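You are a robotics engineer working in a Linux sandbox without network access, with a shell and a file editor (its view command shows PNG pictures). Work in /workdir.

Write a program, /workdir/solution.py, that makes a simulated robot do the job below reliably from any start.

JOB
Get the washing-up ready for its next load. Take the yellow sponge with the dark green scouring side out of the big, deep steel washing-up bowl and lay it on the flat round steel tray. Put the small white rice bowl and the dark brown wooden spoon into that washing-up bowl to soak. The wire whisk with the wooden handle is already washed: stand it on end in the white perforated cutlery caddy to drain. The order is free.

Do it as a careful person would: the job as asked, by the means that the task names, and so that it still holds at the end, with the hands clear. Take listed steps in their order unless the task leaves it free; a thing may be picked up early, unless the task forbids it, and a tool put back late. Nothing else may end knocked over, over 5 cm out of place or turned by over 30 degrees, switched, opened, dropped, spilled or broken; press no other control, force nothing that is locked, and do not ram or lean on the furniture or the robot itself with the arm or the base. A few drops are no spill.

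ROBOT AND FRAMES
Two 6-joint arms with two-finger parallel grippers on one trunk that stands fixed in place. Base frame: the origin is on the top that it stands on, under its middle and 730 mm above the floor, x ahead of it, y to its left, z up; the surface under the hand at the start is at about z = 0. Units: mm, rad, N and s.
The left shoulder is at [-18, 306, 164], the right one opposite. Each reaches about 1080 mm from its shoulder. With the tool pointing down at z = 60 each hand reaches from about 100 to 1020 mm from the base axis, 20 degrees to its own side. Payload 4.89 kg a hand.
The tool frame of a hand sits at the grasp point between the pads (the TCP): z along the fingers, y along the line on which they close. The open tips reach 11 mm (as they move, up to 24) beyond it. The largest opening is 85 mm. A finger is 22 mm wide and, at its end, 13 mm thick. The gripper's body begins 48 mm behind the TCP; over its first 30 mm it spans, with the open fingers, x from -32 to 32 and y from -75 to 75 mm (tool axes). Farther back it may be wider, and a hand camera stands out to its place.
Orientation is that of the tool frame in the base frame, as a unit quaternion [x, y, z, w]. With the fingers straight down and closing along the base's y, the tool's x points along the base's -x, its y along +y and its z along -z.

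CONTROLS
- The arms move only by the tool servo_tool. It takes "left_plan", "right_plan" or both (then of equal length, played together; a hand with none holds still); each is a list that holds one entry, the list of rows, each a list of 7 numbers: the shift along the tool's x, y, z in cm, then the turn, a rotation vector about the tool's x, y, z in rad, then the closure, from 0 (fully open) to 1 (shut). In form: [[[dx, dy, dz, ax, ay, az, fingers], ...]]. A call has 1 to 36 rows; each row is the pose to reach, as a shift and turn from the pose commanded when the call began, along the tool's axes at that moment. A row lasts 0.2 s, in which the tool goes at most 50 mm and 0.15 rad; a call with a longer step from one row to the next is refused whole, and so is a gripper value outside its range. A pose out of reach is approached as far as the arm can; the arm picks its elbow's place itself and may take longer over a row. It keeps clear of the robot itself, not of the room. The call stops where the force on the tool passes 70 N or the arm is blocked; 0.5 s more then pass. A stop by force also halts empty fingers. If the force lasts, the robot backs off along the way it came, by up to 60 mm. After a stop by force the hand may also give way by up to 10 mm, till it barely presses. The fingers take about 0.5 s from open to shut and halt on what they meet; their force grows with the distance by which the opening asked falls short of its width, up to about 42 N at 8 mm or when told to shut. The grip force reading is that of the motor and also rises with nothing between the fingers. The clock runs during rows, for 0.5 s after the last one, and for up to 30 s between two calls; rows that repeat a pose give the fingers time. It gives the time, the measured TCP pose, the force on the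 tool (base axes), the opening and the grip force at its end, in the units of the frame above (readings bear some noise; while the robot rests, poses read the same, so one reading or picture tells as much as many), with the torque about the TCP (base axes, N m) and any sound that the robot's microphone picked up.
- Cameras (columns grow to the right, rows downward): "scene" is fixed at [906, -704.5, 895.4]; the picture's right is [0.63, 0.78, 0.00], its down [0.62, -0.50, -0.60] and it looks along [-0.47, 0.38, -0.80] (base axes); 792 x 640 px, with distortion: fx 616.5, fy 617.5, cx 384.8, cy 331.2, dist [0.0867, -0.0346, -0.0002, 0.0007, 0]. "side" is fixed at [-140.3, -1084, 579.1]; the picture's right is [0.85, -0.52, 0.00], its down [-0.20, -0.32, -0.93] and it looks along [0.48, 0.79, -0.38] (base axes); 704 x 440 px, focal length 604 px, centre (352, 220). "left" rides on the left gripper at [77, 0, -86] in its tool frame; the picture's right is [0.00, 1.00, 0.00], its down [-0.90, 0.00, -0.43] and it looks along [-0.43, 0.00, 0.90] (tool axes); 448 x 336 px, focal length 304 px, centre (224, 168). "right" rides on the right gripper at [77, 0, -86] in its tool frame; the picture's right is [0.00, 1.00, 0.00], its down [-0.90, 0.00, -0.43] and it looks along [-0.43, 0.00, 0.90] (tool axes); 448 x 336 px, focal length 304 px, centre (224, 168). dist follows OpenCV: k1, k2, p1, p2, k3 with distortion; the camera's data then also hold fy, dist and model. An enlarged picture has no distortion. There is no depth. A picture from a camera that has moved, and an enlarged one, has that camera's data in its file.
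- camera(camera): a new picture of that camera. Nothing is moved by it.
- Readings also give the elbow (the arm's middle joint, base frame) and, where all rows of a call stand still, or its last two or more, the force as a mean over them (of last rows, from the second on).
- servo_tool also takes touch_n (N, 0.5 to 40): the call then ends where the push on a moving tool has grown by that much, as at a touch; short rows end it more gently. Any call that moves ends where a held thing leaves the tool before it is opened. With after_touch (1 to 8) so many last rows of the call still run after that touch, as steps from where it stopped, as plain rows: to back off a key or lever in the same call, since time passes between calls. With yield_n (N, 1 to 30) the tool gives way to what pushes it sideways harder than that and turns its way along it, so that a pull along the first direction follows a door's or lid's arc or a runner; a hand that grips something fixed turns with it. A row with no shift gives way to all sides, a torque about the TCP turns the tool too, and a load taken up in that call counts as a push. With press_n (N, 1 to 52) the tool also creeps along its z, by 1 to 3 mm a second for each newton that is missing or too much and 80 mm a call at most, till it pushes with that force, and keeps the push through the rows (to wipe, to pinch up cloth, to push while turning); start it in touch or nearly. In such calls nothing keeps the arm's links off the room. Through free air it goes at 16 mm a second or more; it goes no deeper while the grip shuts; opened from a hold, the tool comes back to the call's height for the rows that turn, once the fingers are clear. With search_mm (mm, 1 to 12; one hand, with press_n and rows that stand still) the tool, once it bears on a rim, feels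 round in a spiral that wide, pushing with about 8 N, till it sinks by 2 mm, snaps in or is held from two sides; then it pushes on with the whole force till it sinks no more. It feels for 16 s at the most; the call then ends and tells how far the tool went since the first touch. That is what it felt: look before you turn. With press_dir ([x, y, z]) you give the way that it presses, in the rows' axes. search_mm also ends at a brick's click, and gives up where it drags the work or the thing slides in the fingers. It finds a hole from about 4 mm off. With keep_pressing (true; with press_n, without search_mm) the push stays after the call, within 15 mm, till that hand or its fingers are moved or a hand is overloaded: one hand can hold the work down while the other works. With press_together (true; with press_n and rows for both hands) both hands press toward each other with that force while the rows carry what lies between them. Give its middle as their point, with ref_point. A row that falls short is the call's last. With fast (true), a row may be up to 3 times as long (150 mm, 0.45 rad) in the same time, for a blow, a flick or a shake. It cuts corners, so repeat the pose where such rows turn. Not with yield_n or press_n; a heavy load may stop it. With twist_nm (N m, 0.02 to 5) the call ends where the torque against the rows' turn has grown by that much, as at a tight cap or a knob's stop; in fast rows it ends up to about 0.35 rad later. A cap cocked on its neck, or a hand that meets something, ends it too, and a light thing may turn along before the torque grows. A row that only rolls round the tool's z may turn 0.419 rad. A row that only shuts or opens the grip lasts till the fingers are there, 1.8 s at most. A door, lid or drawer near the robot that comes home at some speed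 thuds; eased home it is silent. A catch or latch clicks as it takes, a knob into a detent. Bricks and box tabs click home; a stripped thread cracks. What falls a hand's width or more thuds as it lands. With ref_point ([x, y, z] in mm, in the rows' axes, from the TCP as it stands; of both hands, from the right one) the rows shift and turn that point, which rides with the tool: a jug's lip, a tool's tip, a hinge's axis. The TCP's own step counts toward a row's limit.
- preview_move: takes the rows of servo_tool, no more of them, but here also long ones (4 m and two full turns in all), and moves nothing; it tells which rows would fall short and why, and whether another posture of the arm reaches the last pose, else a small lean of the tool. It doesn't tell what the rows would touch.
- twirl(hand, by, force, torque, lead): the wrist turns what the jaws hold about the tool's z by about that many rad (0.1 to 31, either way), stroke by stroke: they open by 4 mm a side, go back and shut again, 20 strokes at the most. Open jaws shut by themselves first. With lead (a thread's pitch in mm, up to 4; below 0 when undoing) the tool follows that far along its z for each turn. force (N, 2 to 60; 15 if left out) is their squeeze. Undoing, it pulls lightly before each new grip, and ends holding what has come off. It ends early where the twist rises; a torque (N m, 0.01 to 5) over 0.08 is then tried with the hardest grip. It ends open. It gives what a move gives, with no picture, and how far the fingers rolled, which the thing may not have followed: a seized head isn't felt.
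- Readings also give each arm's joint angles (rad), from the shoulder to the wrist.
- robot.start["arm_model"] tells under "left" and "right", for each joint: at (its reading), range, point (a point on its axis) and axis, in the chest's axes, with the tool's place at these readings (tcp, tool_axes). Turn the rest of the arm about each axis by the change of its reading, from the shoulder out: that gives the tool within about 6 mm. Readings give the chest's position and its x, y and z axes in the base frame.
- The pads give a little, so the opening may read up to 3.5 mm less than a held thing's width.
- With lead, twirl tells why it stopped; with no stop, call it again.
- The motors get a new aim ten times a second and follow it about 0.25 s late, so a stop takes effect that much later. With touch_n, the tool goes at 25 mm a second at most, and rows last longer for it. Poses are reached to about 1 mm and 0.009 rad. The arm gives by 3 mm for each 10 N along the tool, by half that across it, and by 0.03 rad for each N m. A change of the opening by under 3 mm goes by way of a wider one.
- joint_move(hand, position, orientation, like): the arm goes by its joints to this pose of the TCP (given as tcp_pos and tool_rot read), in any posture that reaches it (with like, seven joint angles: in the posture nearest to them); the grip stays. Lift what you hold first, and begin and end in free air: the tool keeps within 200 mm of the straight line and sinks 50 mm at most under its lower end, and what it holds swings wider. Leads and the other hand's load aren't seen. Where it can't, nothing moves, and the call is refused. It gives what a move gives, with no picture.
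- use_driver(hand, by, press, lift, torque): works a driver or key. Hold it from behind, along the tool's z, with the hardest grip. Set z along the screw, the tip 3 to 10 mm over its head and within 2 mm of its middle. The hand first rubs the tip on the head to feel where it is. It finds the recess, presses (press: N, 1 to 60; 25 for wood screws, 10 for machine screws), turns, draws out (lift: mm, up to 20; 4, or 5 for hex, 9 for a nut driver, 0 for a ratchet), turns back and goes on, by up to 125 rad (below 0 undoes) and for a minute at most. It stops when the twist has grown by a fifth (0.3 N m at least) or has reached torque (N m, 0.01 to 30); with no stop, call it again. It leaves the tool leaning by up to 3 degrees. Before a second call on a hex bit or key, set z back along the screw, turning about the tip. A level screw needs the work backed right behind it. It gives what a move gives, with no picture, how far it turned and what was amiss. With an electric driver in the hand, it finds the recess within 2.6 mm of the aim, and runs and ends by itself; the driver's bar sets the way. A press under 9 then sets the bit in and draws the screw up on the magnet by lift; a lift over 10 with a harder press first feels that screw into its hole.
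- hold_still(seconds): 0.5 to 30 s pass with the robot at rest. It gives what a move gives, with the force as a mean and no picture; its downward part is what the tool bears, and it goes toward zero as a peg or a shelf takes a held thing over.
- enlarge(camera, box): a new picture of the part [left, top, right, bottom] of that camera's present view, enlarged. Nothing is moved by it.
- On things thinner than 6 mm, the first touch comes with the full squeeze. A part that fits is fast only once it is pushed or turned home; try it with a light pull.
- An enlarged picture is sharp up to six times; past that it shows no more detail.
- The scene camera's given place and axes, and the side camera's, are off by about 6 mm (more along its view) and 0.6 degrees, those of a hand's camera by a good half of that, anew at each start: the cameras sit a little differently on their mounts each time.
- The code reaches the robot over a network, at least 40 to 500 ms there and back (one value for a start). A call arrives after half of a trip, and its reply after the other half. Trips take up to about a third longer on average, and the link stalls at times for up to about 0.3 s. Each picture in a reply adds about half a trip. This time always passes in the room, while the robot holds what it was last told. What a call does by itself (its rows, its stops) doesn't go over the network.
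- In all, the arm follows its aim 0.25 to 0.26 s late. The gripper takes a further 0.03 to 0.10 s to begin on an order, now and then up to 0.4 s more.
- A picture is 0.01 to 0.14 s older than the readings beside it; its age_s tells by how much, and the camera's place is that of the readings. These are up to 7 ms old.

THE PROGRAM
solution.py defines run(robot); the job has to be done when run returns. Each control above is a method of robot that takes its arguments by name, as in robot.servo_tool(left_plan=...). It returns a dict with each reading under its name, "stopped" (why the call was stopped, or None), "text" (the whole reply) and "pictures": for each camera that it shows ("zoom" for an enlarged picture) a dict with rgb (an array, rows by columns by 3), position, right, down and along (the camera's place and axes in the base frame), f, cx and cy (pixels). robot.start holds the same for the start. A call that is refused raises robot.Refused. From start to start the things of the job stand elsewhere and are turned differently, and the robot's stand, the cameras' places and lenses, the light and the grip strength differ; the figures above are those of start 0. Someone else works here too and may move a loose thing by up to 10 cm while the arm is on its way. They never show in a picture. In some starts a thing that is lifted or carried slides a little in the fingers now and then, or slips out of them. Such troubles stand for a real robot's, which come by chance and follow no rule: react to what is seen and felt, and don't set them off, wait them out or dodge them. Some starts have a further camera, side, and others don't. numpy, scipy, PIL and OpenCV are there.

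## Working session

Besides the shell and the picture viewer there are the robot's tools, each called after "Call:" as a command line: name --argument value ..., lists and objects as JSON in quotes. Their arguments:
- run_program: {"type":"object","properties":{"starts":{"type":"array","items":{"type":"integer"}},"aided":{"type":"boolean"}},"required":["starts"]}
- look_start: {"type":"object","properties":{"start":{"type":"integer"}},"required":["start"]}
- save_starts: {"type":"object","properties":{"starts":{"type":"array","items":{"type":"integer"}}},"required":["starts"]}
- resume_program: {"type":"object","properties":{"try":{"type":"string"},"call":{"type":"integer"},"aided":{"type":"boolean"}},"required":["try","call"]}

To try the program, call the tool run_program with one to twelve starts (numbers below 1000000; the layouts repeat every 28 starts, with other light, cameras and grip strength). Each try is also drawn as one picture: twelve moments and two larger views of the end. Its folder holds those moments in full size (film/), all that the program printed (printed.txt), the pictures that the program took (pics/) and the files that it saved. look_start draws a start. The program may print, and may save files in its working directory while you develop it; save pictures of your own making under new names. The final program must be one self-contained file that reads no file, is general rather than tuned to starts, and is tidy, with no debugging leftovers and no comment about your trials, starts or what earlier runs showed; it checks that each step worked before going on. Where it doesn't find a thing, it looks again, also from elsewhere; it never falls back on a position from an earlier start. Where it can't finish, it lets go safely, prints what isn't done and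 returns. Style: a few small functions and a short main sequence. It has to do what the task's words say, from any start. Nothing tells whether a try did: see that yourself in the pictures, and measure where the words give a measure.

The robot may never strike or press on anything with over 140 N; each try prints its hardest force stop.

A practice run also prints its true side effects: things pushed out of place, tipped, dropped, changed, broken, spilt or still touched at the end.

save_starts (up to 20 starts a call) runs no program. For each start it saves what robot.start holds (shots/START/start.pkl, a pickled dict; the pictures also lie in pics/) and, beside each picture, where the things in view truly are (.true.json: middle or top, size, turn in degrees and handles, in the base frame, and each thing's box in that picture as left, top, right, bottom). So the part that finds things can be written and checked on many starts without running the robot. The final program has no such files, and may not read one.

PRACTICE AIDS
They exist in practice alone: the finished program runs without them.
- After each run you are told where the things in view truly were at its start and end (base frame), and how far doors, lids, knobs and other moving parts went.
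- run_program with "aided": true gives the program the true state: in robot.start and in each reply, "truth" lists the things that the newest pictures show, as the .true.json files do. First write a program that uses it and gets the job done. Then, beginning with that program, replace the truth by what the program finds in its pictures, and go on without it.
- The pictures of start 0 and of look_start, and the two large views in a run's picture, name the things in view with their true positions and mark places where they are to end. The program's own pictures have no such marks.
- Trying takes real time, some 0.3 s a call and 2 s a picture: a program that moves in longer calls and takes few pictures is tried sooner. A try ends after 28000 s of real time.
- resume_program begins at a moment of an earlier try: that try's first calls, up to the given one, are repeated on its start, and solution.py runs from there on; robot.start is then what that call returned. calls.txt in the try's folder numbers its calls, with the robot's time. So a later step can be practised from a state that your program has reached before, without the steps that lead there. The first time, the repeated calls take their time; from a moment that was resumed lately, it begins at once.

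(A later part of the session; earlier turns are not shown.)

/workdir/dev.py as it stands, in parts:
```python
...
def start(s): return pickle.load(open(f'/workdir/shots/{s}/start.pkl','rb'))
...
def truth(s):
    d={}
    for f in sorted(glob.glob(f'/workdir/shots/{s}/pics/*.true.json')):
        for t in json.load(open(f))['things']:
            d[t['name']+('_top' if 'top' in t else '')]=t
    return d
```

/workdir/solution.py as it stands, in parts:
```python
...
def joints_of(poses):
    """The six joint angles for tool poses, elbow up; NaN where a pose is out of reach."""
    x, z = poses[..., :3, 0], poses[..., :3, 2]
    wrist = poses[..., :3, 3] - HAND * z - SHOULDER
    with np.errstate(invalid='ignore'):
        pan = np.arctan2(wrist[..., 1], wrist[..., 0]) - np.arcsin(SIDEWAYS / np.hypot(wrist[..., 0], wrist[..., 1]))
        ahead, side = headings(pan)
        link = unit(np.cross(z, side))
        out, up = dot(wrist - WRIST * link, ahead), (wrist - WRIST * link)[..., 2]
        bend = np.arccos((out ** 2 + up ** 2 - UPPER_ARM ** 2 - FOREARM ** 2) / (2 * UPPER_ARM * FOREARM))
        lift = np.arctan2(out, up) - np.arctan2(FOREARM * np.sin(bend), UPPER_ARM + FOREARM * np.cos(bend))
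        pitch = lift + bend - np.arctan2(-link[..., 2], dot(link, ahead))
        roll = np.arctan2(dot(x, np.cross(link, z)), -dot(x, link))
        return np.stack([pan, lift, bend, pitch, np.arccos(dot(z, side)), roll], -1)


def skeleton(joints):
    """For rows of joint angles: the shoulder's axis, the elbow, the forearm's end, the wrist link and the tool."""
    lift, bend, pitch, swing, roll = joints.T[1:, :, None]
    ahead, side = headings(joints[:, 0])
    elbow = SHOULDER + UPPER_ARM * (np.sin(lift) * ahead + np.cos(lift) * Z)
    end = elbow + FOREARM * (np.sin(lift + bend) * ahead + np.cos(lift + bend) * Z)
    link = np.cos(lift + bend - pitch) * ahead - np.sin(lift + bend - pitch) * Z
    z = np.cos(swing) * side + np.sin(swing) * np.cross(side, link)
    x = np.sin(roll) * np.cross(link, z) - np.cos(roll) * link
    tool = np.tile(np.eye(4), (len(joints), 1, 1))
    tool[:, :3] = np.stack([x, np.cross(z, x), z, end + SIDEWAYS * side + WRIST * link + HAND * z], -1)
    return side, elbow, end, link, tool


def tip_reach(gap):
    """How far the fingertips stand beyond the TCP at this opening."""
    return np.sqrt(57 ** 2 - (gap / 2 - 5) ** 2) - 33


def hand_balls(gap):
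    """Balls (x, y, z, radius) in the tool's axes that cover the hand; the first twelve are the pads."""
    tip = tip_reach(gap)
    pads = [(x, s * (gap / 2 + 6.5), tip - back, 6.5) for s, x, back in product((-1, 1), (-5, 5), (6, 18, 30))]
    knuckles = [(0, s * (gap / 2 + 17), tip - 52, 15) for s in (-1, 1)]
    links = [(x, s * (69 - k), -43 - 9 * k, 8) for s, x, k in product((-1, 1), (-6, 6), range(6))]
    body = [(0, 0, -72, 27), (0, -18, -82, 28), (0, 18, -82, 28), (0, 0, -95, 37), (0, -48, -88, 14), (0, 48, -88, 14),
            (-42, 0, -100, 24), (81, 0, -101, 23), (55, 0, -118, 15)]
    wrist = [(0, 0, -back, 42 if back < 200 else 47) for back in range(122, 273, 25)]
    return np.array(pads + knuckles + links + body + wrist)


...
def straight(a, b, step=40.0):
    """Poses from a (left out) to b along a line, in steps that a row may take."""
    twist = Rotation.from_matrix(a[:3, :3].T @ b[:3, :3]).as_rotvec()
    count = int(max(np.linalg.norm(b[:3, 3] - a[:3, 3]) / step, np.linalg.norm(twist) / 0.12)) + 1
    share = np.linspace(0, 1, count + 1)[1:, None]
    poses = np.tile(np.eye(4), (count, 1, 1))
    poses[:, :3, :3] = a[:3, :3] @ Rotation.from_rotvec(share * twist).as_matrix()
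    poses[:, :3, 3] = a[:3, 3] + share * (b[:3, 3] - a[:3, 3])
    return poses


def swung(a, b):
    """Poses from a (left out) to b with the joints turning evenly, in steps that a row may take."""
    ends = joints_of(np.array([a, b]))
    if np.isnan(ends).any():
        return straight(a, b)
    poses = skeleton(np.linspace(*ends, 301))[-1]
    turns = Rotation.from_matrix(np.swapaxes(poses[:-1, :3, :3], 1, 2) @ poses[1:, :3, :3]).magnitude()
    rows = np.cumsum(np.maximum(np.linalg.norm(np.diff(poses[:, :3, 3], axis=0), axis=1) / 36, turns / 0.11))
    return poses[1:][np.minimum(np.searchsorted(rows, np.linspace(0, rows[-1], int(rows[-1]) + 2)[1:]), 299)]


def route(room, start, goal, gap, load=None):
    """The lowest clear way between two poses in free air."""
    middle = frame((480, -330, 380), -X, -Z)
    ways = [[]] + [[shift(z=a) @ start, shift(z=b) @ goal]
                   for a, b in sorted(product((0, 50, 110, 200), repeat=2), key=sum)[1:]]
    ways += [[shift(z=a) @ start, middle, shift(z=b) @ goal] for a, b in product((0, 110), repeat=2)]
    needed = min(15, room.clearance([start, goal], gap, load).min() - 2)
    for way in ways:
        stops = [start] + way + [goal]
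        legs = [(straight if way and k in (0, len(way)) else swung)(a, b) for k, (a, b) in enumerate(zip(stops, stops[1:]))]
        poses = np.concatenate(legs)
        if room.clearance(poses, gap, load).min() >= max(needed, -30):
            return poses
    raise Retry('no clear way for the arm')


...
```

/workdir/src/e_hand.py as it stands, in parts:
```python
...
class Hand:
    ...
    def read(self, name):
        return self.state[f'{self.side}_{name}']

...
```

```bash
cd /workdir && mkdir -p old && cp -r src old/src1 && cat > src/a_geom.py <<'EOF'
"""Get the washing-up ready: sponge onto the tray, spoon and rice bowl into the basin, whisk into the caddy.

The right hand does the work. It finds each thing in its pictures, chooses a grasp and a resting place that keep
the arm clear of everything else, and looks again afterwards. Units are mm, rad and N; poses are 4 x 4 matrices.
"""
from functools import cache
from itertools import product

import cv2
import numpy as np
from scipy.spatial.transform import Rotation

X, Y, Z = np.eye(3)
DESTINATION = {'sponge': 'tray', 'whisk': 'caddy', 'spoon': 'basin', 'bowl': 'basin'}


class Retry(Exception):
    """A step did not go as planned; the things have to be looked at again."""


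# ---------------------------------------------------------------- geometry

def frame(origin, x=X, z=Z):
    """The pose at origin with this z axis and its x axis as near to x as can be."""
    z = unit(z)
    y = unit(np.cross(z, x))
    pose = np.eye(4)
    pose[:3] = np.column_stack([np.cross(y, z), y, z, origin])
    return pose


def shift(x=0.0, y=0.0, z=0.0):
    pose = np.eye(4)
    pose[:3, 3] = x, y, z
    return pose


def turn(axis, degrees):
    pose = np.eye(4)
    pose[:3, :3] = cv2.Rodrigues(axis * np.radians(degrees))[0]
    return pose


def length(v):
    return np.sqrt(dot(v, v))


def unit(v):
    return v / (length(v)[..., None] + 1e-12)


def dot(a, b):
    return np.einsum('...i,...i', a, b)


def placed(pose, points):
    """Points given in a pose's axes (or in those of many poses), in the base frame."""
    return points @ np.swapaxes(pose[..., :3, :3], -1, -2) + pose[..., None, :3, 3]


def segment_distance(points, a, b):
    along = np.clip(dot(points - a, b - a) / dot(b - a, b - a), 0, 1)
    return length(points - a - along[..., None] * (b - a))


def circle(radius, count, z=0.0):
    angle = np.linspace(0, 2 * np.pi, count, endpoint=False)
    return np.column_stack([radius * np.cos(angle), radius * np.sin(angle), np.full(count, z)])


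# ---------------------------------------------------------------- the shapes of the things

# Each shape is a profile of (radius, z) swept round the z axis, or round a core of half these sizes in x and y.
# Vessels stand on their z = 0 and leave out their floors. The basin's step makes room for a fitting on its wall,
# the caddy's ledge for its hook. The spoon and the whisk run along z from the end of the handle, with x up.
PROFILES = {
    'basin': [(110, 20), (110, 72), (141, 72), (152, 139), (167, 139), (167, 130), (156, 128), (131, 3)],
    'tray': [(122, 12), (142, 41), (149, 41), (135, 12)],
    'caddy': [(3, 3), (4, 107), (18, 107), (10, 103), (7, 3)],
    'bowl': [(30, 0), (33, 9), (50, 24), (62, 44), (68, 61), (63, 61), (46, 27)],
    'spoon': [(5, 0), (4, 150), (13, 168), (13, 186), (4, 200)],
    'whisk': [(7, 0), (9, 45), (7, 85), (3, 86), (3, 104), (10, 140), (9, 178)],
    'sponge': [(-4, -36), (12, -36), (12, 36), (-4, 36)],
}
CORES = {'caddy': (30, 30), 'sponge': (46, 4)}
BORDER = 250


@cache
def distance_table(name):
    drawing = np.ones((3 * BORDER, 3 * BORDER), np.uint8)
    cv2.polylines(drawing, [np.array(PROFILES[name], np.int32) + BORDER], False, 0)
    return cv2.distanceTransform(drawing, cv2.DIST_L2, cv2.DIST_MASK_PRECISE)


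def distance_to(name, pose, points):
    """How far points are from the surface of a thing."""
    local = (points - pose[:3, 3]) @ pose[:3, :3]
    out = np.abs(local[..., :2]) - CORES.get(name, 0)
    radius = length(np.maximum(out, 0)) + np.minimum(np.maximum(out[..., 0], out[..., 1]), 0)
    row, column = (np.clip(value + BORDER + 0.5, 0, 3 * BORDER - 1).astype(int) for value in (local[..., 2], radius))
    return distance_table(name)[row, column]


@cache
def balls_of(name):
    """Balls (x, y, z, radius) that cover a thing that can be carried."""
    radius, z = np.transpose(PROFILES[name])
    if name == 'bowl':
        return np.array([(*point, 4) for r, h in zip(radius[1:5], z[1:5]) for point in circle(r - 3, 20, h - 3)])
    if name == 'sponge':
        return np.array([(x, 0, h, 15) for x, h in product(range(-44, 45, 22), (-22, 0, 22))])
    return np.array([(0, 0, h, np.interp(h, z, radius)) for h in np.linspace(5, z[-1] - 7, 22)])
EOF
cat > src/b_arm.py <<'EOF'


# ---------------------------------------------------------------- the right arm and the room it needs

SHOULDER = np.array([60.0, -420.0, 164.0])
UPPER_ARM, FOREARM, SIDEWAYS, WRIST, HAND = 425.0, 392.0, 134.0, 100.0, 242.0
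JOINT_LOW = np.array([-2.0, -0.85, 0.35, -1.05, 0.45, -2.95])
JOINT_HIGH = np.array([2.4, 1.85, 2.78, 4.6, 2.7, 2.95])
MAST = [((0, 0, 0), (0, 0, 35), 56), ((-95, 0, 95), (55, 0, 95), 40), ((0, 0, 100), (-210, 0, 1000), 24)]
NO_LOAD = np.zeros((0, 4))


def headings(angle):
    zero = np.zeros_like(angle)
    return np.stack([np.cos(angle), np.sin(angle), zero], -1), np.stack([-np.sin(angle), np.cos(angle), zero], -1)


def joints_of(poses):
    """The six joint angles for tool poses, elbow up; NaN where a pose is out of reach."""
    x, z = poses[..., :3, 0], poses[..., :3, 2]
    wrist = poses[..., :3, 3] - HAND * z - SHOULDER
    with np.errstate(invalid='ignore'):
        pan = np.arctan2(wrist[..., 1], wrist[..., 0]) - np.arcsin(SIDEWAYS / length(wrist[..., :2]))
        ahead, side = headings(pan)
        link = unit(np.cross(z, side))
        out, up = dot(wrist - WRIST * link, ahead), (wrist - WRIST * link)[..., 2]
        bend = np.arccos((out ** 2 + up ** 2 - UPPER_ARM ** 2 - FOREARM ** 2) / (2 * UPPER_ARM * FOREARM))
        lift = np.arctan2(out, up) - np.arctan2(FOREARM * np.sin(bend), UPPER_ARM + FOREARM * np.cos(bend))
        pitch = lift + bend - np.arctan2(-link[..., 2], dot(link, ahead))
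        roll = np.arctan2(dot(x, np.cross(link, z)), -dot(x, link))
        return np.stack([pan, lift, bend, pitch, np.arccos(dot(z, side)), roll], -1)


def skeleton(joints):
    """For rows of joint angles: the shoulder's axis, the elbow, the forearm's end, the wrist link and the tool."""
    lift, bend, pitch, swing, roll = joints.T[1:, :, None]
    ahead, side = headings(joints[:, 0])
    elbow = SHOULDER + UPPER_ARM * (np.sin(lift) * ahead + np.cos(lift) * Z)
    end = elbow + FOREARM * (np.sin(lift + bend) * ahead + np.cos(lift + bend) * Z)
    link = np.cos(lift + bend - pitch) * ahead - np.sin(lift + bend - pitch) * Z
    z = np.cos(swing) * side + np.sin(swing) * np.cross(side, link)
    x = np.sin(roll) * np.cross(link, z) - np.cos(roll) * link
    tool = np.tile(np.eye(4), (len(joints), 1, 1))
    tool[:, :3] = np.stack([x, np.cross(z, x), z, end + SIDEWAYS * side + WRIST * link + HAND * z], -1)
    return side, elbow, end, link, tool


def tip_reach(gap):
    """How far the fingertips stand beyond the TCP at this opening."""
    return np.sqrt(57 ** 2 - (gap / 2 - 5) ** 2) - 33


@cache
def hand_balls(gap):
    """Balls (x, y, z, radius) in the tool's axes that cover the hand; the first twelve are the pads."""
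    tip = tip_reach(gap)
    pads = [(x, s * (gap / 2 + 6.5), tip - back, 6.5) for s, x, back in product((-1, 1), (-5, 5), (6, 18, 30))]
    knuckles = [(0, s * (gap / 2 + 17), tip - 52, 15) for s in (-1, 1)]
    links = [(x, s * (69 - k), -43 - 9 * k, 8) for s, x, k in product((-1, 1), (-6, 6), range(6))]
    body = [(0, 0, -72, 27), (0, -18, -82, 28), (0, 18, -82, 28), (0, 0, -95, 37), (0, -48, -88, 14), (0, 48, -88, 14),
            (-42, 0, -100, 24), (81, 0, -101, 23), (55, 0, -118, 15)]
    wrist = [(0, 0, -back, 42 if back < 200 else 47) for back in range(122, 273, 25)]
    return np.array(pads + knuckles + links + body + wrist)


def clearance(things, poses, gap, load=NO_LOAD):
    """For each tool pose, the least free distance round the arm and its load (balls in the tool's axes)."""
    poses = np.asarray(poses)
    joints = joints_of(poses.reshape(-1, 4, 4))
    reached = np.all((joints > JOINT_LOW) & (joints < JOINT_HIGH), axis=1)
    free = np.full(len(joints), -99.0)
    if reached.any():
        margins = margins_round(things, joints[reached], hand_balls(gap), load)
        free[reached] = np.min([margin.min(axis=1) for margin in margins], axis=0)
    return free.reshape(poses.shape[:-2])


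def margins_round(things, joints, hand, load):
    """The free distances of the arm's balls from the things, from the table and from the robot itself."""
    side, elbow, end, link, tool = (part[:, None] for part in skeleton(joints))
    steps = np.linspace(0, 1, 5)[:, None]
    balls = np.vstack([load, hand])
    points = np.concatenate([placed(tool[:, 0], balls[:, :3]), end + (175 * steps - 20) * side,
                             end + SIDEWAYS * side + (80 * steps - 30) * link], axis=1)
    radii = np.r_[balls[:, 3], np.full(10, 47)]
    body, fore = slice(len(load) + 12, None), slice(len(balls) - 4)
    for name, pose in things.items():
        yield distance_to(name, pose, points) - radii
        yield distance_to(name, pose, SHOULDER + (60 + 100 * steps) * side) - 60
    yield points[:, body, 2] - radii[body] - unknown_height(points[:, body])
    respect = radii + np.where(np.arange(len(radii)) < len(load), 0, 22)
    for a, b, radius in ((SHOULDER * (1, 1, 0), SHOULDER, 75), (SHOULDER, SHOULDER + 145 * side, 65),
                         (SHOULDER + 138 * side, elbow + 138 * side, 55)):
        yield segment_distance(points, a, b) - respect - radius
    yield segment_distance(points[:, fore], elbow, end) - radii[fore] - 55
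    for a, b, radius in MAST:
        yield segment_distance(points, np.array(a), np.array(b)) - radii - radius
        yield segment_distance(elbow + steps * (end - elbow), np.array(a), np.array(b)) - 75 - radius


def unknown_height(points):
    """How high other things may stand: the farther from the working area before the arm, the higher."""
    outside = np.maximum(np.abs(points[..., :2] - (300, -260)) - (440, 300), 0)
    return np.minimum(1.5 * length(outside), 320)


def straight(a, b, step=40.0):
    """Poses from a (left out) to b along a line, in steps that a row may take."""
    twist = Rotation.from_matrix(a[:3, :3].T @ b[:3, :3]).as_rotvec()
    count = int(max(length(b[:3, 3] - a[:3, 3]) / step, length(twist) / 0.12)) + 1
    share = np.linspace(0, 1, count + 1)[1:, None]
    poses = np.tile(np.eye(4), (count, 1, 1))
    poses[:, :3, :3] = a[:3, :3] @ Rotation.from_rotvec(share * twist).as_matrix()
    poses[:, :3, 3] = a[:3, 3] + share * (b[:3, 3] - a[:3, 3])
    return poses


def swung(a, b):
    """Poses from a (left out) to b with the joints turning evenly, in steps that a row may take."""
    ends = joints_of(np.array([a, b]))
    if np.isnan(ends).any():
        return straight(a, b)
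    poses = skeleton(np.linspace(*ends, 301))[-1]
    turns = Rotation.from_matrix(np.swapaxes(poses[:-1, :3, :3], 1, 2) @ poses[1:, :3, :3]).magnitude()
    rows = np.cumsum(np.maximum(length(np.diff(poses[:, :3, 3], axis=0)) / 36, turns / 0.11))
    return poses[1:][np.minimum(np.searchsorted(rows, np.linspace(0, rows[-1], int(rows[-1]) + 2)[1:]), 299)]


def lowest(poses, load=NO_LOAD):
    """The height of the lowest point of the hand and its load."""
    balls = np.vstack([hand_balls(40), load])
    return (placed(poses, balls[:, :3])[..., 2] - balls[:, 3]).min(axis=-1)


def route(things, start, goal, gap, load=NO_LOAD):
    """The lowest clear way between two poses in free air."""
    middle = frame((480, -330, 380), -X, -Z)
    rises = sorted(product((0, 50, 110, 200), repeat=2), key=sum)
    needed = max(min(15, clearance(things, [start, goal], gap, load).min() - 2), -30)
    floor = min(lowest(start, load), lowest(goal, load), 200) - 15
    for detour, (up, down) in product(([], [middle]), rises):
        stops = [shift(z=up) @ start, *detour, shift(z=down) @ goal]
        poses = np.concatenate([straight(start, stops[0]), *map(swung, stops, stops[1:]), straight(stops[-1], goal)])
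        if clearance(things, poses, gap, load).min() >= needed and lowest(poses, load).min() > floor:
            return poses
    raise Retry('no clear way for the arm')
EOF
cat > src/c_plan.py <<'EOF'


# ---------------------------------------------------------------- how to take a thing and where to put it

FLOOR = 3.0
CARRY_HEIGHT = 165.0
HALF_THICKNESS = {'spoon': 3.0, 'whisk': 8.5}
BACK_OFF = {'sponge': 50, 'whisk': 45, 'spoon': 0, 'bowl': 0}


def lies_flat(sponge):
    return abs(sponge[2, 1]) > 0.7


def stick_grasps(name, places, pitches, gap):
    """Pinches across a lying spoon or whisk, with the fingertips just above what it lies on."""
    for along, pitch, spin in product(places, pitches, (0, 180)):
        tool = shift(z=along) @ turn(Y, pitch) @ frame(np.zeros(3), Z, -X) @ turn(Z, spin) @ shift(z=6 - tip_reach(gap))
        tips = placed(tool, hand_balls(gap)[:12, :3])[:, 0].min() - 6.5
        yield shift(x=1 - HALF_THICKNESS[name] - tips) @ tool, gap, places[along] + pitches[pitch]


def grasps_of(name, pose):
    """Grasps as (tool pose in the thing's axes, opening, cost)."""
    if name == 'spoon':
        places = {115: 0, 95: 2, 135: 2, 75: 8, 55: 16, 35: 26, 20: 36}
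        return stick_grasps(name, places, {0: 0, -12: 6, 12: 6, -24: 16, 24: 16, -36: 32, 36: 32}, 28)
    if name == 'whisk':
        return stick_grasps(name, {35: 0, 22: 3, 50: 3, 66: 10}, {35: 0, 45: 4, 25: 5, 15: 14, 0: 30, -15: 46}, 36)
    if name == 'bowl':
        return ((turn(Z, angle) @ shift(61, 0, 47) @ turn(Y, lean) @ frame(np.zeros(3), Y, -Z) @ turn(Z, spin)
                 @ shift(z=-12), 36, abs(lean - 16))
                for angle, lean, spin in product(range(0, 360, 15), (16, 8, 26), (0, 180)))
    top, gap = (frame((0, 0, 0), X, -Y * np.sign(pose[2, 1])), 85) if lies_flat(pose) else (frame((0, 0, 39), X, -Z), 60)
    return ((shift(x=along) @ top @ turn(Z, spin) @ turn(Y, pitch), gap, abs(along) / 2 + abs(pitch))
            for along, pitch, spin in product((0, -12, 12, -24, 24), (0, -15, 15), (0, 180)))


def resting_places(name, things):
    """Places as (pose of the thing as it is let go, cost)."""
    vessel = shift(z=FLOOR) @ things[DESTINATION[name]]
    for yaw in range(0, 360, 15):
        there = vessel @ turn(Z, yaw)
        if name == 'spoon':
            for (aside, cost), side, pitch in product(((28, 0), (40, 12), (14, 30)), (-1, 1), (0, -12, 12, -24)):
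                yield (there @ shift(0, side * aside, 3 + 95 * abs(np.sin(np.radians(pitch)))) @ turn(Y, -pitch)
                       @ frame((-100, 0, 0), Z, X), cost + abs(pitch))
        elif name == 'bowl':
            for aside, spin in product((36, 26, 14), range(0, 360, 20)):
                yield there @ shift(x=aside) @ turn(Z, spin), 0
        elif name == 'whisk' and yaw % 90 == 45:
            for spin in range(0, 360, 15):
                yield there @ shift(x=13) @ turn(Y, 8) @ turn(Z, spin) @ shift(z=178) @ turn(Y, 180), 0
        elif name == 'sponge' and lies_flat(things[name]):
            yield there @ shift(z=16) @ turn(X, 90 * np.sign(things[name][2, 1])), 0
        elif name == 'sponge':
            for side in (-1, 1):
                yield there @ shift(y=35 * side) @ turn(X, 50 * side) @ shift(y=16 * side, z=36), 0


def raised(tool, load=NO_LOAD):
    """The pose above this one at which the hand and its load pass over everything."""
    high = tool.copy()
    high[..., 2, 3] += np.maximum(CARRY_HEIGHT - lowest(tool, load), 20)
    return high


def way_up(things, tool, gap, load=NO_LOAD, top=None):
    """The least clearance on the way straight up from a tool pose, or from each of many."""
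    return clearance(things, np.linspace(tool, raised(tool, load) if top is None else top, 10), gap, load).min(axis=0)


def load_of(name, grasp):
    balls = balls_of(name)
    return np.column_stack([placed(np.linalg.inv(grasp), balls[:, :3]), balls[:, 3]])


def squeeze_cost(free):
    """What it costs to pass things this closely."""
    return np.where(free < 2, np.inf, 0.25 * np.maximum(16 - free, 0) ** 2)


def without(things, name):
    return {other: pose for other, pose in things.items() if other != name}


def best_place(name, things, grasp, gap, start):
    """The cheapest place for the thing in this grasp, as (cost, tool pose)."""
    poses, costs = map(np.array, zip(*resting_places(name, things)))
    others, tools, load = without(things, name), poses @ grasp, load_of(name, grasp)
    costs = costs + squeeze_cost(clearance(others, tools, gap, load))
    costs += 3 * np.nan_to_num(np.abs(joints_of(tools) - joints_of(start))[:, 3:].sum(axis=1))
    few = np.argsort(costs)[:24]
    free = np.minimum(way_up(others, tools[few], gap, load), way_up(others, tools[few] @ shift(z=-BACK_OFF[name]), gap))
    costs = costs[few] + 0.5 * squeeze_cost(free)
    return costs.min(), tools[few[np.argmin(costs)]]


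def choose_grasp(name, things):
    """The cheapest grasp from which the thing can also be put down, as (cost, grasp, opening)."""
    options = []
    for grasp, gap, cost in grasps_of(name, things[name]):
        tool = things[name] @ grasp
        free = way_up(without(things, name), tool, gap, top=raised(tool, load_of(name, grasp)))
        options.append((cost + squeeze_cost(free), grasp, gap))
    best = (np.inf, None, None)
    for cost, grasp, gap in sorted(options, key=lambda option: option[0])[:24]:
        if cost + 15 >= best[0]:
            break
        total = cost + best_place(name, things, grasp, gap, things[name] @ grasp)[0]
        if total < best[0]:
            best = (total, grasp, gap)
    return best
EOF
cat > plantest.py <<'EOF'
import sys,time,numpy as np
from dev import truth
exec(''.join(open(f'/workdir/src/{f}.py').read() for f in ('a_geom','b_arm','c_plan')))
def things_of(d):
    t={}
    def c(n): return np.array(d[n].get('centre',d[n].get('top')),float)
    t['basin']=shift(*(c('steel washing bowl_top')[:2]+[0,20]))
    t['tray']=shift(*c('round steel tray_top')[:2])
    if 'cutlery caddy_top' in d: t['caddy']=shift(*c('cutlery caddy_top')[:2])@turn(Z,d['cutlery caddy_top']['yaw'])
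    else: t['caddy']=shift(*c('cutlery caddy')[:2])@turn(Z,d['cutlery caddy']['yaw'])@shift(-5)
    t['bowl']=shift(*c('rice bowl')[:2])
    for k,n,L,z in (('spoon','wooden eating spoon',200,3),('whisk','wire egg whisk',178,8.5)):
        a=np.radians(d[n]['yaw']);u=np.array([np.cos(a),np.sin(a),0])
        t[k]=frame(np.r_[c(n)[:2],z]-u*L/2,Z,u)
    t['sponge']=shift(*c('scouring sponge')[:2],40)
    return t
def clutter_free(d,poses,gap,load):
    best=(999,'')
    b=np.vstack([load,hand_balls(gap)]); P=placed(poses,b[:,:3])
    for n,t in d.items():
        if any(k in n for k in('washing','tray','caddy','rice','spoon','whisk','scouring')) or 'centre' not in t or 'size' not in t: continue
        T=shift(*t['centre'])@turn(Z,t['yaw']); q=np.abs((P-T[:3,3])@T[:3,:3])-np.array(t['size'])/2
        if t['size'][2]<15: continue
        best=min(best,(int((length(np.maximum(q,0))-b[:,3]).min()),n))
    return best
def test(t,d=None):
    out=[]; todo=list(DESTINATION)
    while todo:
        t0=time.time()
        for name in todo:
            cost,g,gap=choose_grasp(name,t)
            if g is not None: break
        else: out.append(f'NONE {todo}'); break
        todo.remove(name)
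        o=without(t,name); tool=t[name]@g; load=load_of(name,g)
        c,pl=best_place(name,t,g,gap,tool)
        f=way_up(o,tool,gap); cl=''
        try:
            r=route(o,raised(tool,load),raised(pl,load),gap,load)
            if d:
                cl=clutter_free(d,np.concatenate([straight(tool,r[0],10),r,straight(r[-1],pl,10)]),gap,load); cl=cl if cl[0]<50 else ''
            r=len(r)
        except Retry: r='NOROUTE'
        out.append(f"{name} c{cost:.0f} t{np.degrees(np.arccos(-tool[2,2])):.0f} f{f:.0f}|t{np.degrees(np.arccos(-pl[2,2])):.0f} f{clearance(o,pl,gap,load):.0f} r{r} {time.time()-t0:.0f}s{cl}")
        t[name]=pl@np.linalg.inv(g)
        if name=='sponge': t[name]=shift(*t['tray'][:2,3],19)@turn(X,90)
        if name=='spoon':
            m=placed(t[name],np.array([[0,0,100.]]))[0]; u=unit(t[name][:3,2]*(1,1,0)); t[name]=frame(np.r_[m[:2],6]-100*u,Z,u)
        if name=='bowl' and 'spoon' not in todo: out[-1]+=f" d{segment_distance(t['bowl'][:3,3],*placed(t['spoon'],np.array([[0,0,0],[0,0,200.]]))):.0f}"
    return out
if __name__=='__main__':
    for s in (map(int,sys.argv[1:]) if sys.argv[1:] else range(28)):
        print(s,' ; '.join(test(things_of(truth(s)),truth(s))),flush=True)
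EOF
time python3 plantest.py
```

```text
0 sponge c5 t0 f23|t50 f26 r14 0s ; whisk c86 t35 f3|t48 f7 r22 0s ; spoon c63 t24 f25|t12 f6 r12 2s ; bowl c18 t8 f24|t8 f11 r26 6s d53
1 sponge c6 t0 f23|t50 f27 r16 0s ; whisk c35 t35 f27|t47 f7 r19 1s ; spoon c35 t12 f39|t12 f16 r18 3s ; bowl c19 t8 f24|t8 f11 r17 6s d53
2 sponge c6 t0 f23|t50 f27 r16 0s ; whisk c45 t25 f12|t57 f7 r19 1s ; spoon c28 t0 f38|t24 f15 r15 3s ; bowl c17 t8 f28|t8 f11 r18 5s d53
3 sponge c4 t0 f23|t50 f27 r14 0s ; whisk c38 t35 f33|t55 f7 r21 1s ; spoon c60 t24 f14|t0 f16 r12 3s ; bowl c20 t8 f24|t8 f11 r20 4s d53
4 sponge c3 t0 f23|t50 f23 r14 0s ; whisk c39 t35 f29|t47 f7 r32 1s ; bowl c9 t8 f25|t8 f15 r20 5s ; NONE ['spoon']
5 sponge c6 t0 f23|t50 f27 r16 0s ; spoon c28 t0 f38|t24 f15 r15 3s ; bowl c23 t8 f43|t8 f11 r28 6s d53 ; NONE ['whisk']
6 sponge c5 t0 f23|t50 f26 r14 0s ; whisk c66 t35 f6|t50 f7 r32 1s ; spoon c27 t0 f25|t24 f15 r13 2s ; bowl c25 t8 f34|t8 f11 r17 6s d53
7 sponge c6 t0 f23|t50 f27 r16 0s ; whisk c82 t0 f11|t84 f7 r29 1s ; spoon c28 t0 f38|t24 f15 r12 3s ; bowl c18 t8 f18|t8 f11 r22 5s d53
8 sponge c4 t0 f23|t50 f26 r15 0s ; whisk c50 t25 f12|t59 f7 r20 1s(24, 'measuring jug') ; spoon c28 t0 f38|t24 f15 r15 3s ; bowl c18 t8 f27|t8 f11 r17 6s d54
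9 sponge c6 t0 f23|t50 f27 r16 0s ; spoon c29 t0 f19|t24 f16 r15 4s ; bowl c18 t8 f61|t8 f11 r17 7s d54 ; NONE ['whisk']
10 sponge c6 t0 f23|t50 f27 r16 0s ; whisk c40 t35 f14|t51 f7 r34 1s ; spoon c28 t0 f38|t24 f15 r15 3s ; bowl c18 t8 f42|t8 f11 r13 5s d54
11 sponge c6 t0 f23|t50 f27 r16 0s ; whisk c40 t35 f14|t50 f7 r29 1s ; spoon c28 t0 f23|t24 f15 r15 2s ; bowl c18 t8 f41|t8 f11 r19 5s d53
12 sponge c6 t0 f23|t50 f27 r16 0s ; whisk c45 t25 f21|t59 f7 r21 1s ; spoon c28 t0 f37|t24 f15 r16 3s ; bowl c18 t8 f17|t8 f11 r22 5s d53
13 sponge c6 t0 f23|t50 f27 r16 0s ; whisk c43 t25 f19|t63 f7 r25 1s(1, 'plastic cup') ; spoon c78 t24 f17|t0 f16 rNOROUTE 1s ; bowl c51 t16 f62|t16 f4 r16 6s d54
14 sponge c4 t0 f23|t50 f27 r13 0s ; whisk c39 t35 f28|t47 f7 r33 1s ; spoon c52 t24 f14|t0 f16 r13 3s ; bowl c19 t8 f35|t8 f11 r20 4s d53
15 sponge c4 t0 f23|t50 f26 r14 0s ; whisk c66 t35 f6|t47 f7 r27 0s ; spoon c29 t0 f14|t24 f15 r14 2s ; bowl c51 t16 f19|t16 f4 r20 6s d59
16 sponge c6 t0 f23|t50 f27 r16 0s ; whisk c66 t35 f6|t47 f7 r25 1s ; spoon c28 t0 f15|t24 f15 r13 2s ; bowl c51 t16 f16|t16 f4 r19 6s d63
17 sponge c6 t0 f23|t50 f27 r16 0s ; whisk c49 t25 f12|t63 f7 r19 1s ; bowl c51 t16 f24|t16 f4 r16 6s ; NONE ['spoon']
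18 sponge c6 t0 f23|t50 f27 r16 0s ; whisk c39 t35 f16|t55 f7 r22 1s ; spoon c42 t12 f22|t36 f16 r15 1s ; bowl c22 t8 f23|t8 f11 r22 4s d53
19 sponge c6 t0 f23|t50 f27 r16 0s ; whisk c39 t35 f18|t47 f7 r30 1s ; spoon c28 t0 f38|t24 f15 r14 4s ; bowl c24 t8 f28|t8 f11 r30 5s d53
20 sponge c6 t0 f23|t50 f27 r16 0s ; whisk c51 t25 f14|t63 f7 r29 1s ; spoon c28 t0 f38|t24 f15 r16 3s ; bowl c24 t8 f17|t8 f11 r18 6s d53
21 sponge c5 t0 f23|t50 f21 r13 0s ; whisk c38 t35 f33|t47 f7 r23 1s ; spoon c27 t0 f23|t24 f15 r12 3s ; bowl c51 t16 f22|t16 f4 r15 6s d63
22 sponge c6 t0 f23|t50 f27 r16 0s ; whisk c39 t35 f26|t51 f7 r24 1s ; spoon c46 t24 f14|t0 f16 r14 1s ; bowl c23 t8 f20|t8 f11 r27 4s d53
23 sponge c5 t0 f23|t50 f26 r14 0s ; whisk c48 t25 f12|t59 f7 r19 1s ; spoon c27 t0 f38|t24 f15 r14 3s ; bowl c23 t8 f37|t8 f11 r21 6s d53
24 sponge c5 t0 f23|t50 f26 r14 0s ; whisk c59 t15 f13|t69 f7 r26 1s ; spoon c27 t0 f25|t24 f15 r13 3s ; bowl c24 t8 f34|t8 f11 r21 6s d53
25 sponge c3 t0 f23|t50 f20 r14 0s ; whisk c70 t0 f20|t82 f7 r23 1s ; spoon c27 t0 f38|t24 f15 r14 3s ; bowl c18 t8 f18|t8 f11 r20 6s d53
26 sponge c3 t0 f23|t50 f16 r13 0s ; whisk c37 t35 f23|t51 f7 r20 1s ; spoon c28 t0 f17|t24 f15 r15 2s ; bowl c51 t16 f42|t16 f4 r15 6s d64
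27 sponge c4 t0 f23|t50 f26 r14 0s ; whisk c40 t35 f33|t53 f7 r25 2s ; spoon c28 t0 f21|t24 f15 r16 2s ; bowl c17 t8 f33|t8 f11 r20 5s d54
real	4m8.943s
user	3m59.897s
sys	0m8.272s
```

```bash
cd /workdir && python3 - <<'EOF'
import pickle,numpy as np
s=pickle.load(open('shots/0/start.pkl','rb'))
for j in s['arm_model']['right']['joints'] if 'joints' in s['arm_model']['right'] else s['arm_model']['right']: print(j)
from dev import truth
for k in (0,1,8,13):
    print(k,[(n,t.get('centre'),t.get('size')) for n,t in truth(k).items() if not any(w in n for w in('washing','tray','caddy','rice','spoon','whisk','scouring'))])
EOF
```

```text
at
range
point
axis
slides
tcp
tool_axes
0 [('lid', [595.0, 255.0, 282.0], [33.0, 33.0, 20.0]), ('measuring jug', [500.0, 120.0, 73.0], [173.0, 120.0, 145.0]), ('plastic cup', [400.0, -750.0, 56.0], [79.0, 63.0, 112.0]), ('olive oil bottle', [595.0, 255.0, 144.0], [62.0, 62.0, 288.0])]
1 [('plastic cup', [400.0, -650.0, 56.0], [79.0, 63.0, 112.0]), ('chopping board', [525.0, -893.0, 160.0], [303.0, 187.0, 4.0]), ('lid', [595.0, 355.0, 282.0], [33.0, 33.0, 20.0])]
8 [('plastic cup', [400.0, -650.0, 56.0], [79.0, 63.0, 112.0]), ('lid', [595.0, 355.0, 282.0], [33.0, 33.0, 20.0]), ('measuring jug', [500.0, 220.0, 73.0], [173.0, 120.0, 145.0])]
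13 [('plastic cup', [400.0, -650.0, 56.0], [79.0, 63.0, 112.0]), ('measuring jug', [500.0, 220.0, 73.0], [173.0, 120.0, 145.0]), ('lid', [595.0, 355.0, 282.0], [33.0, 33.0, 20.0])]
```

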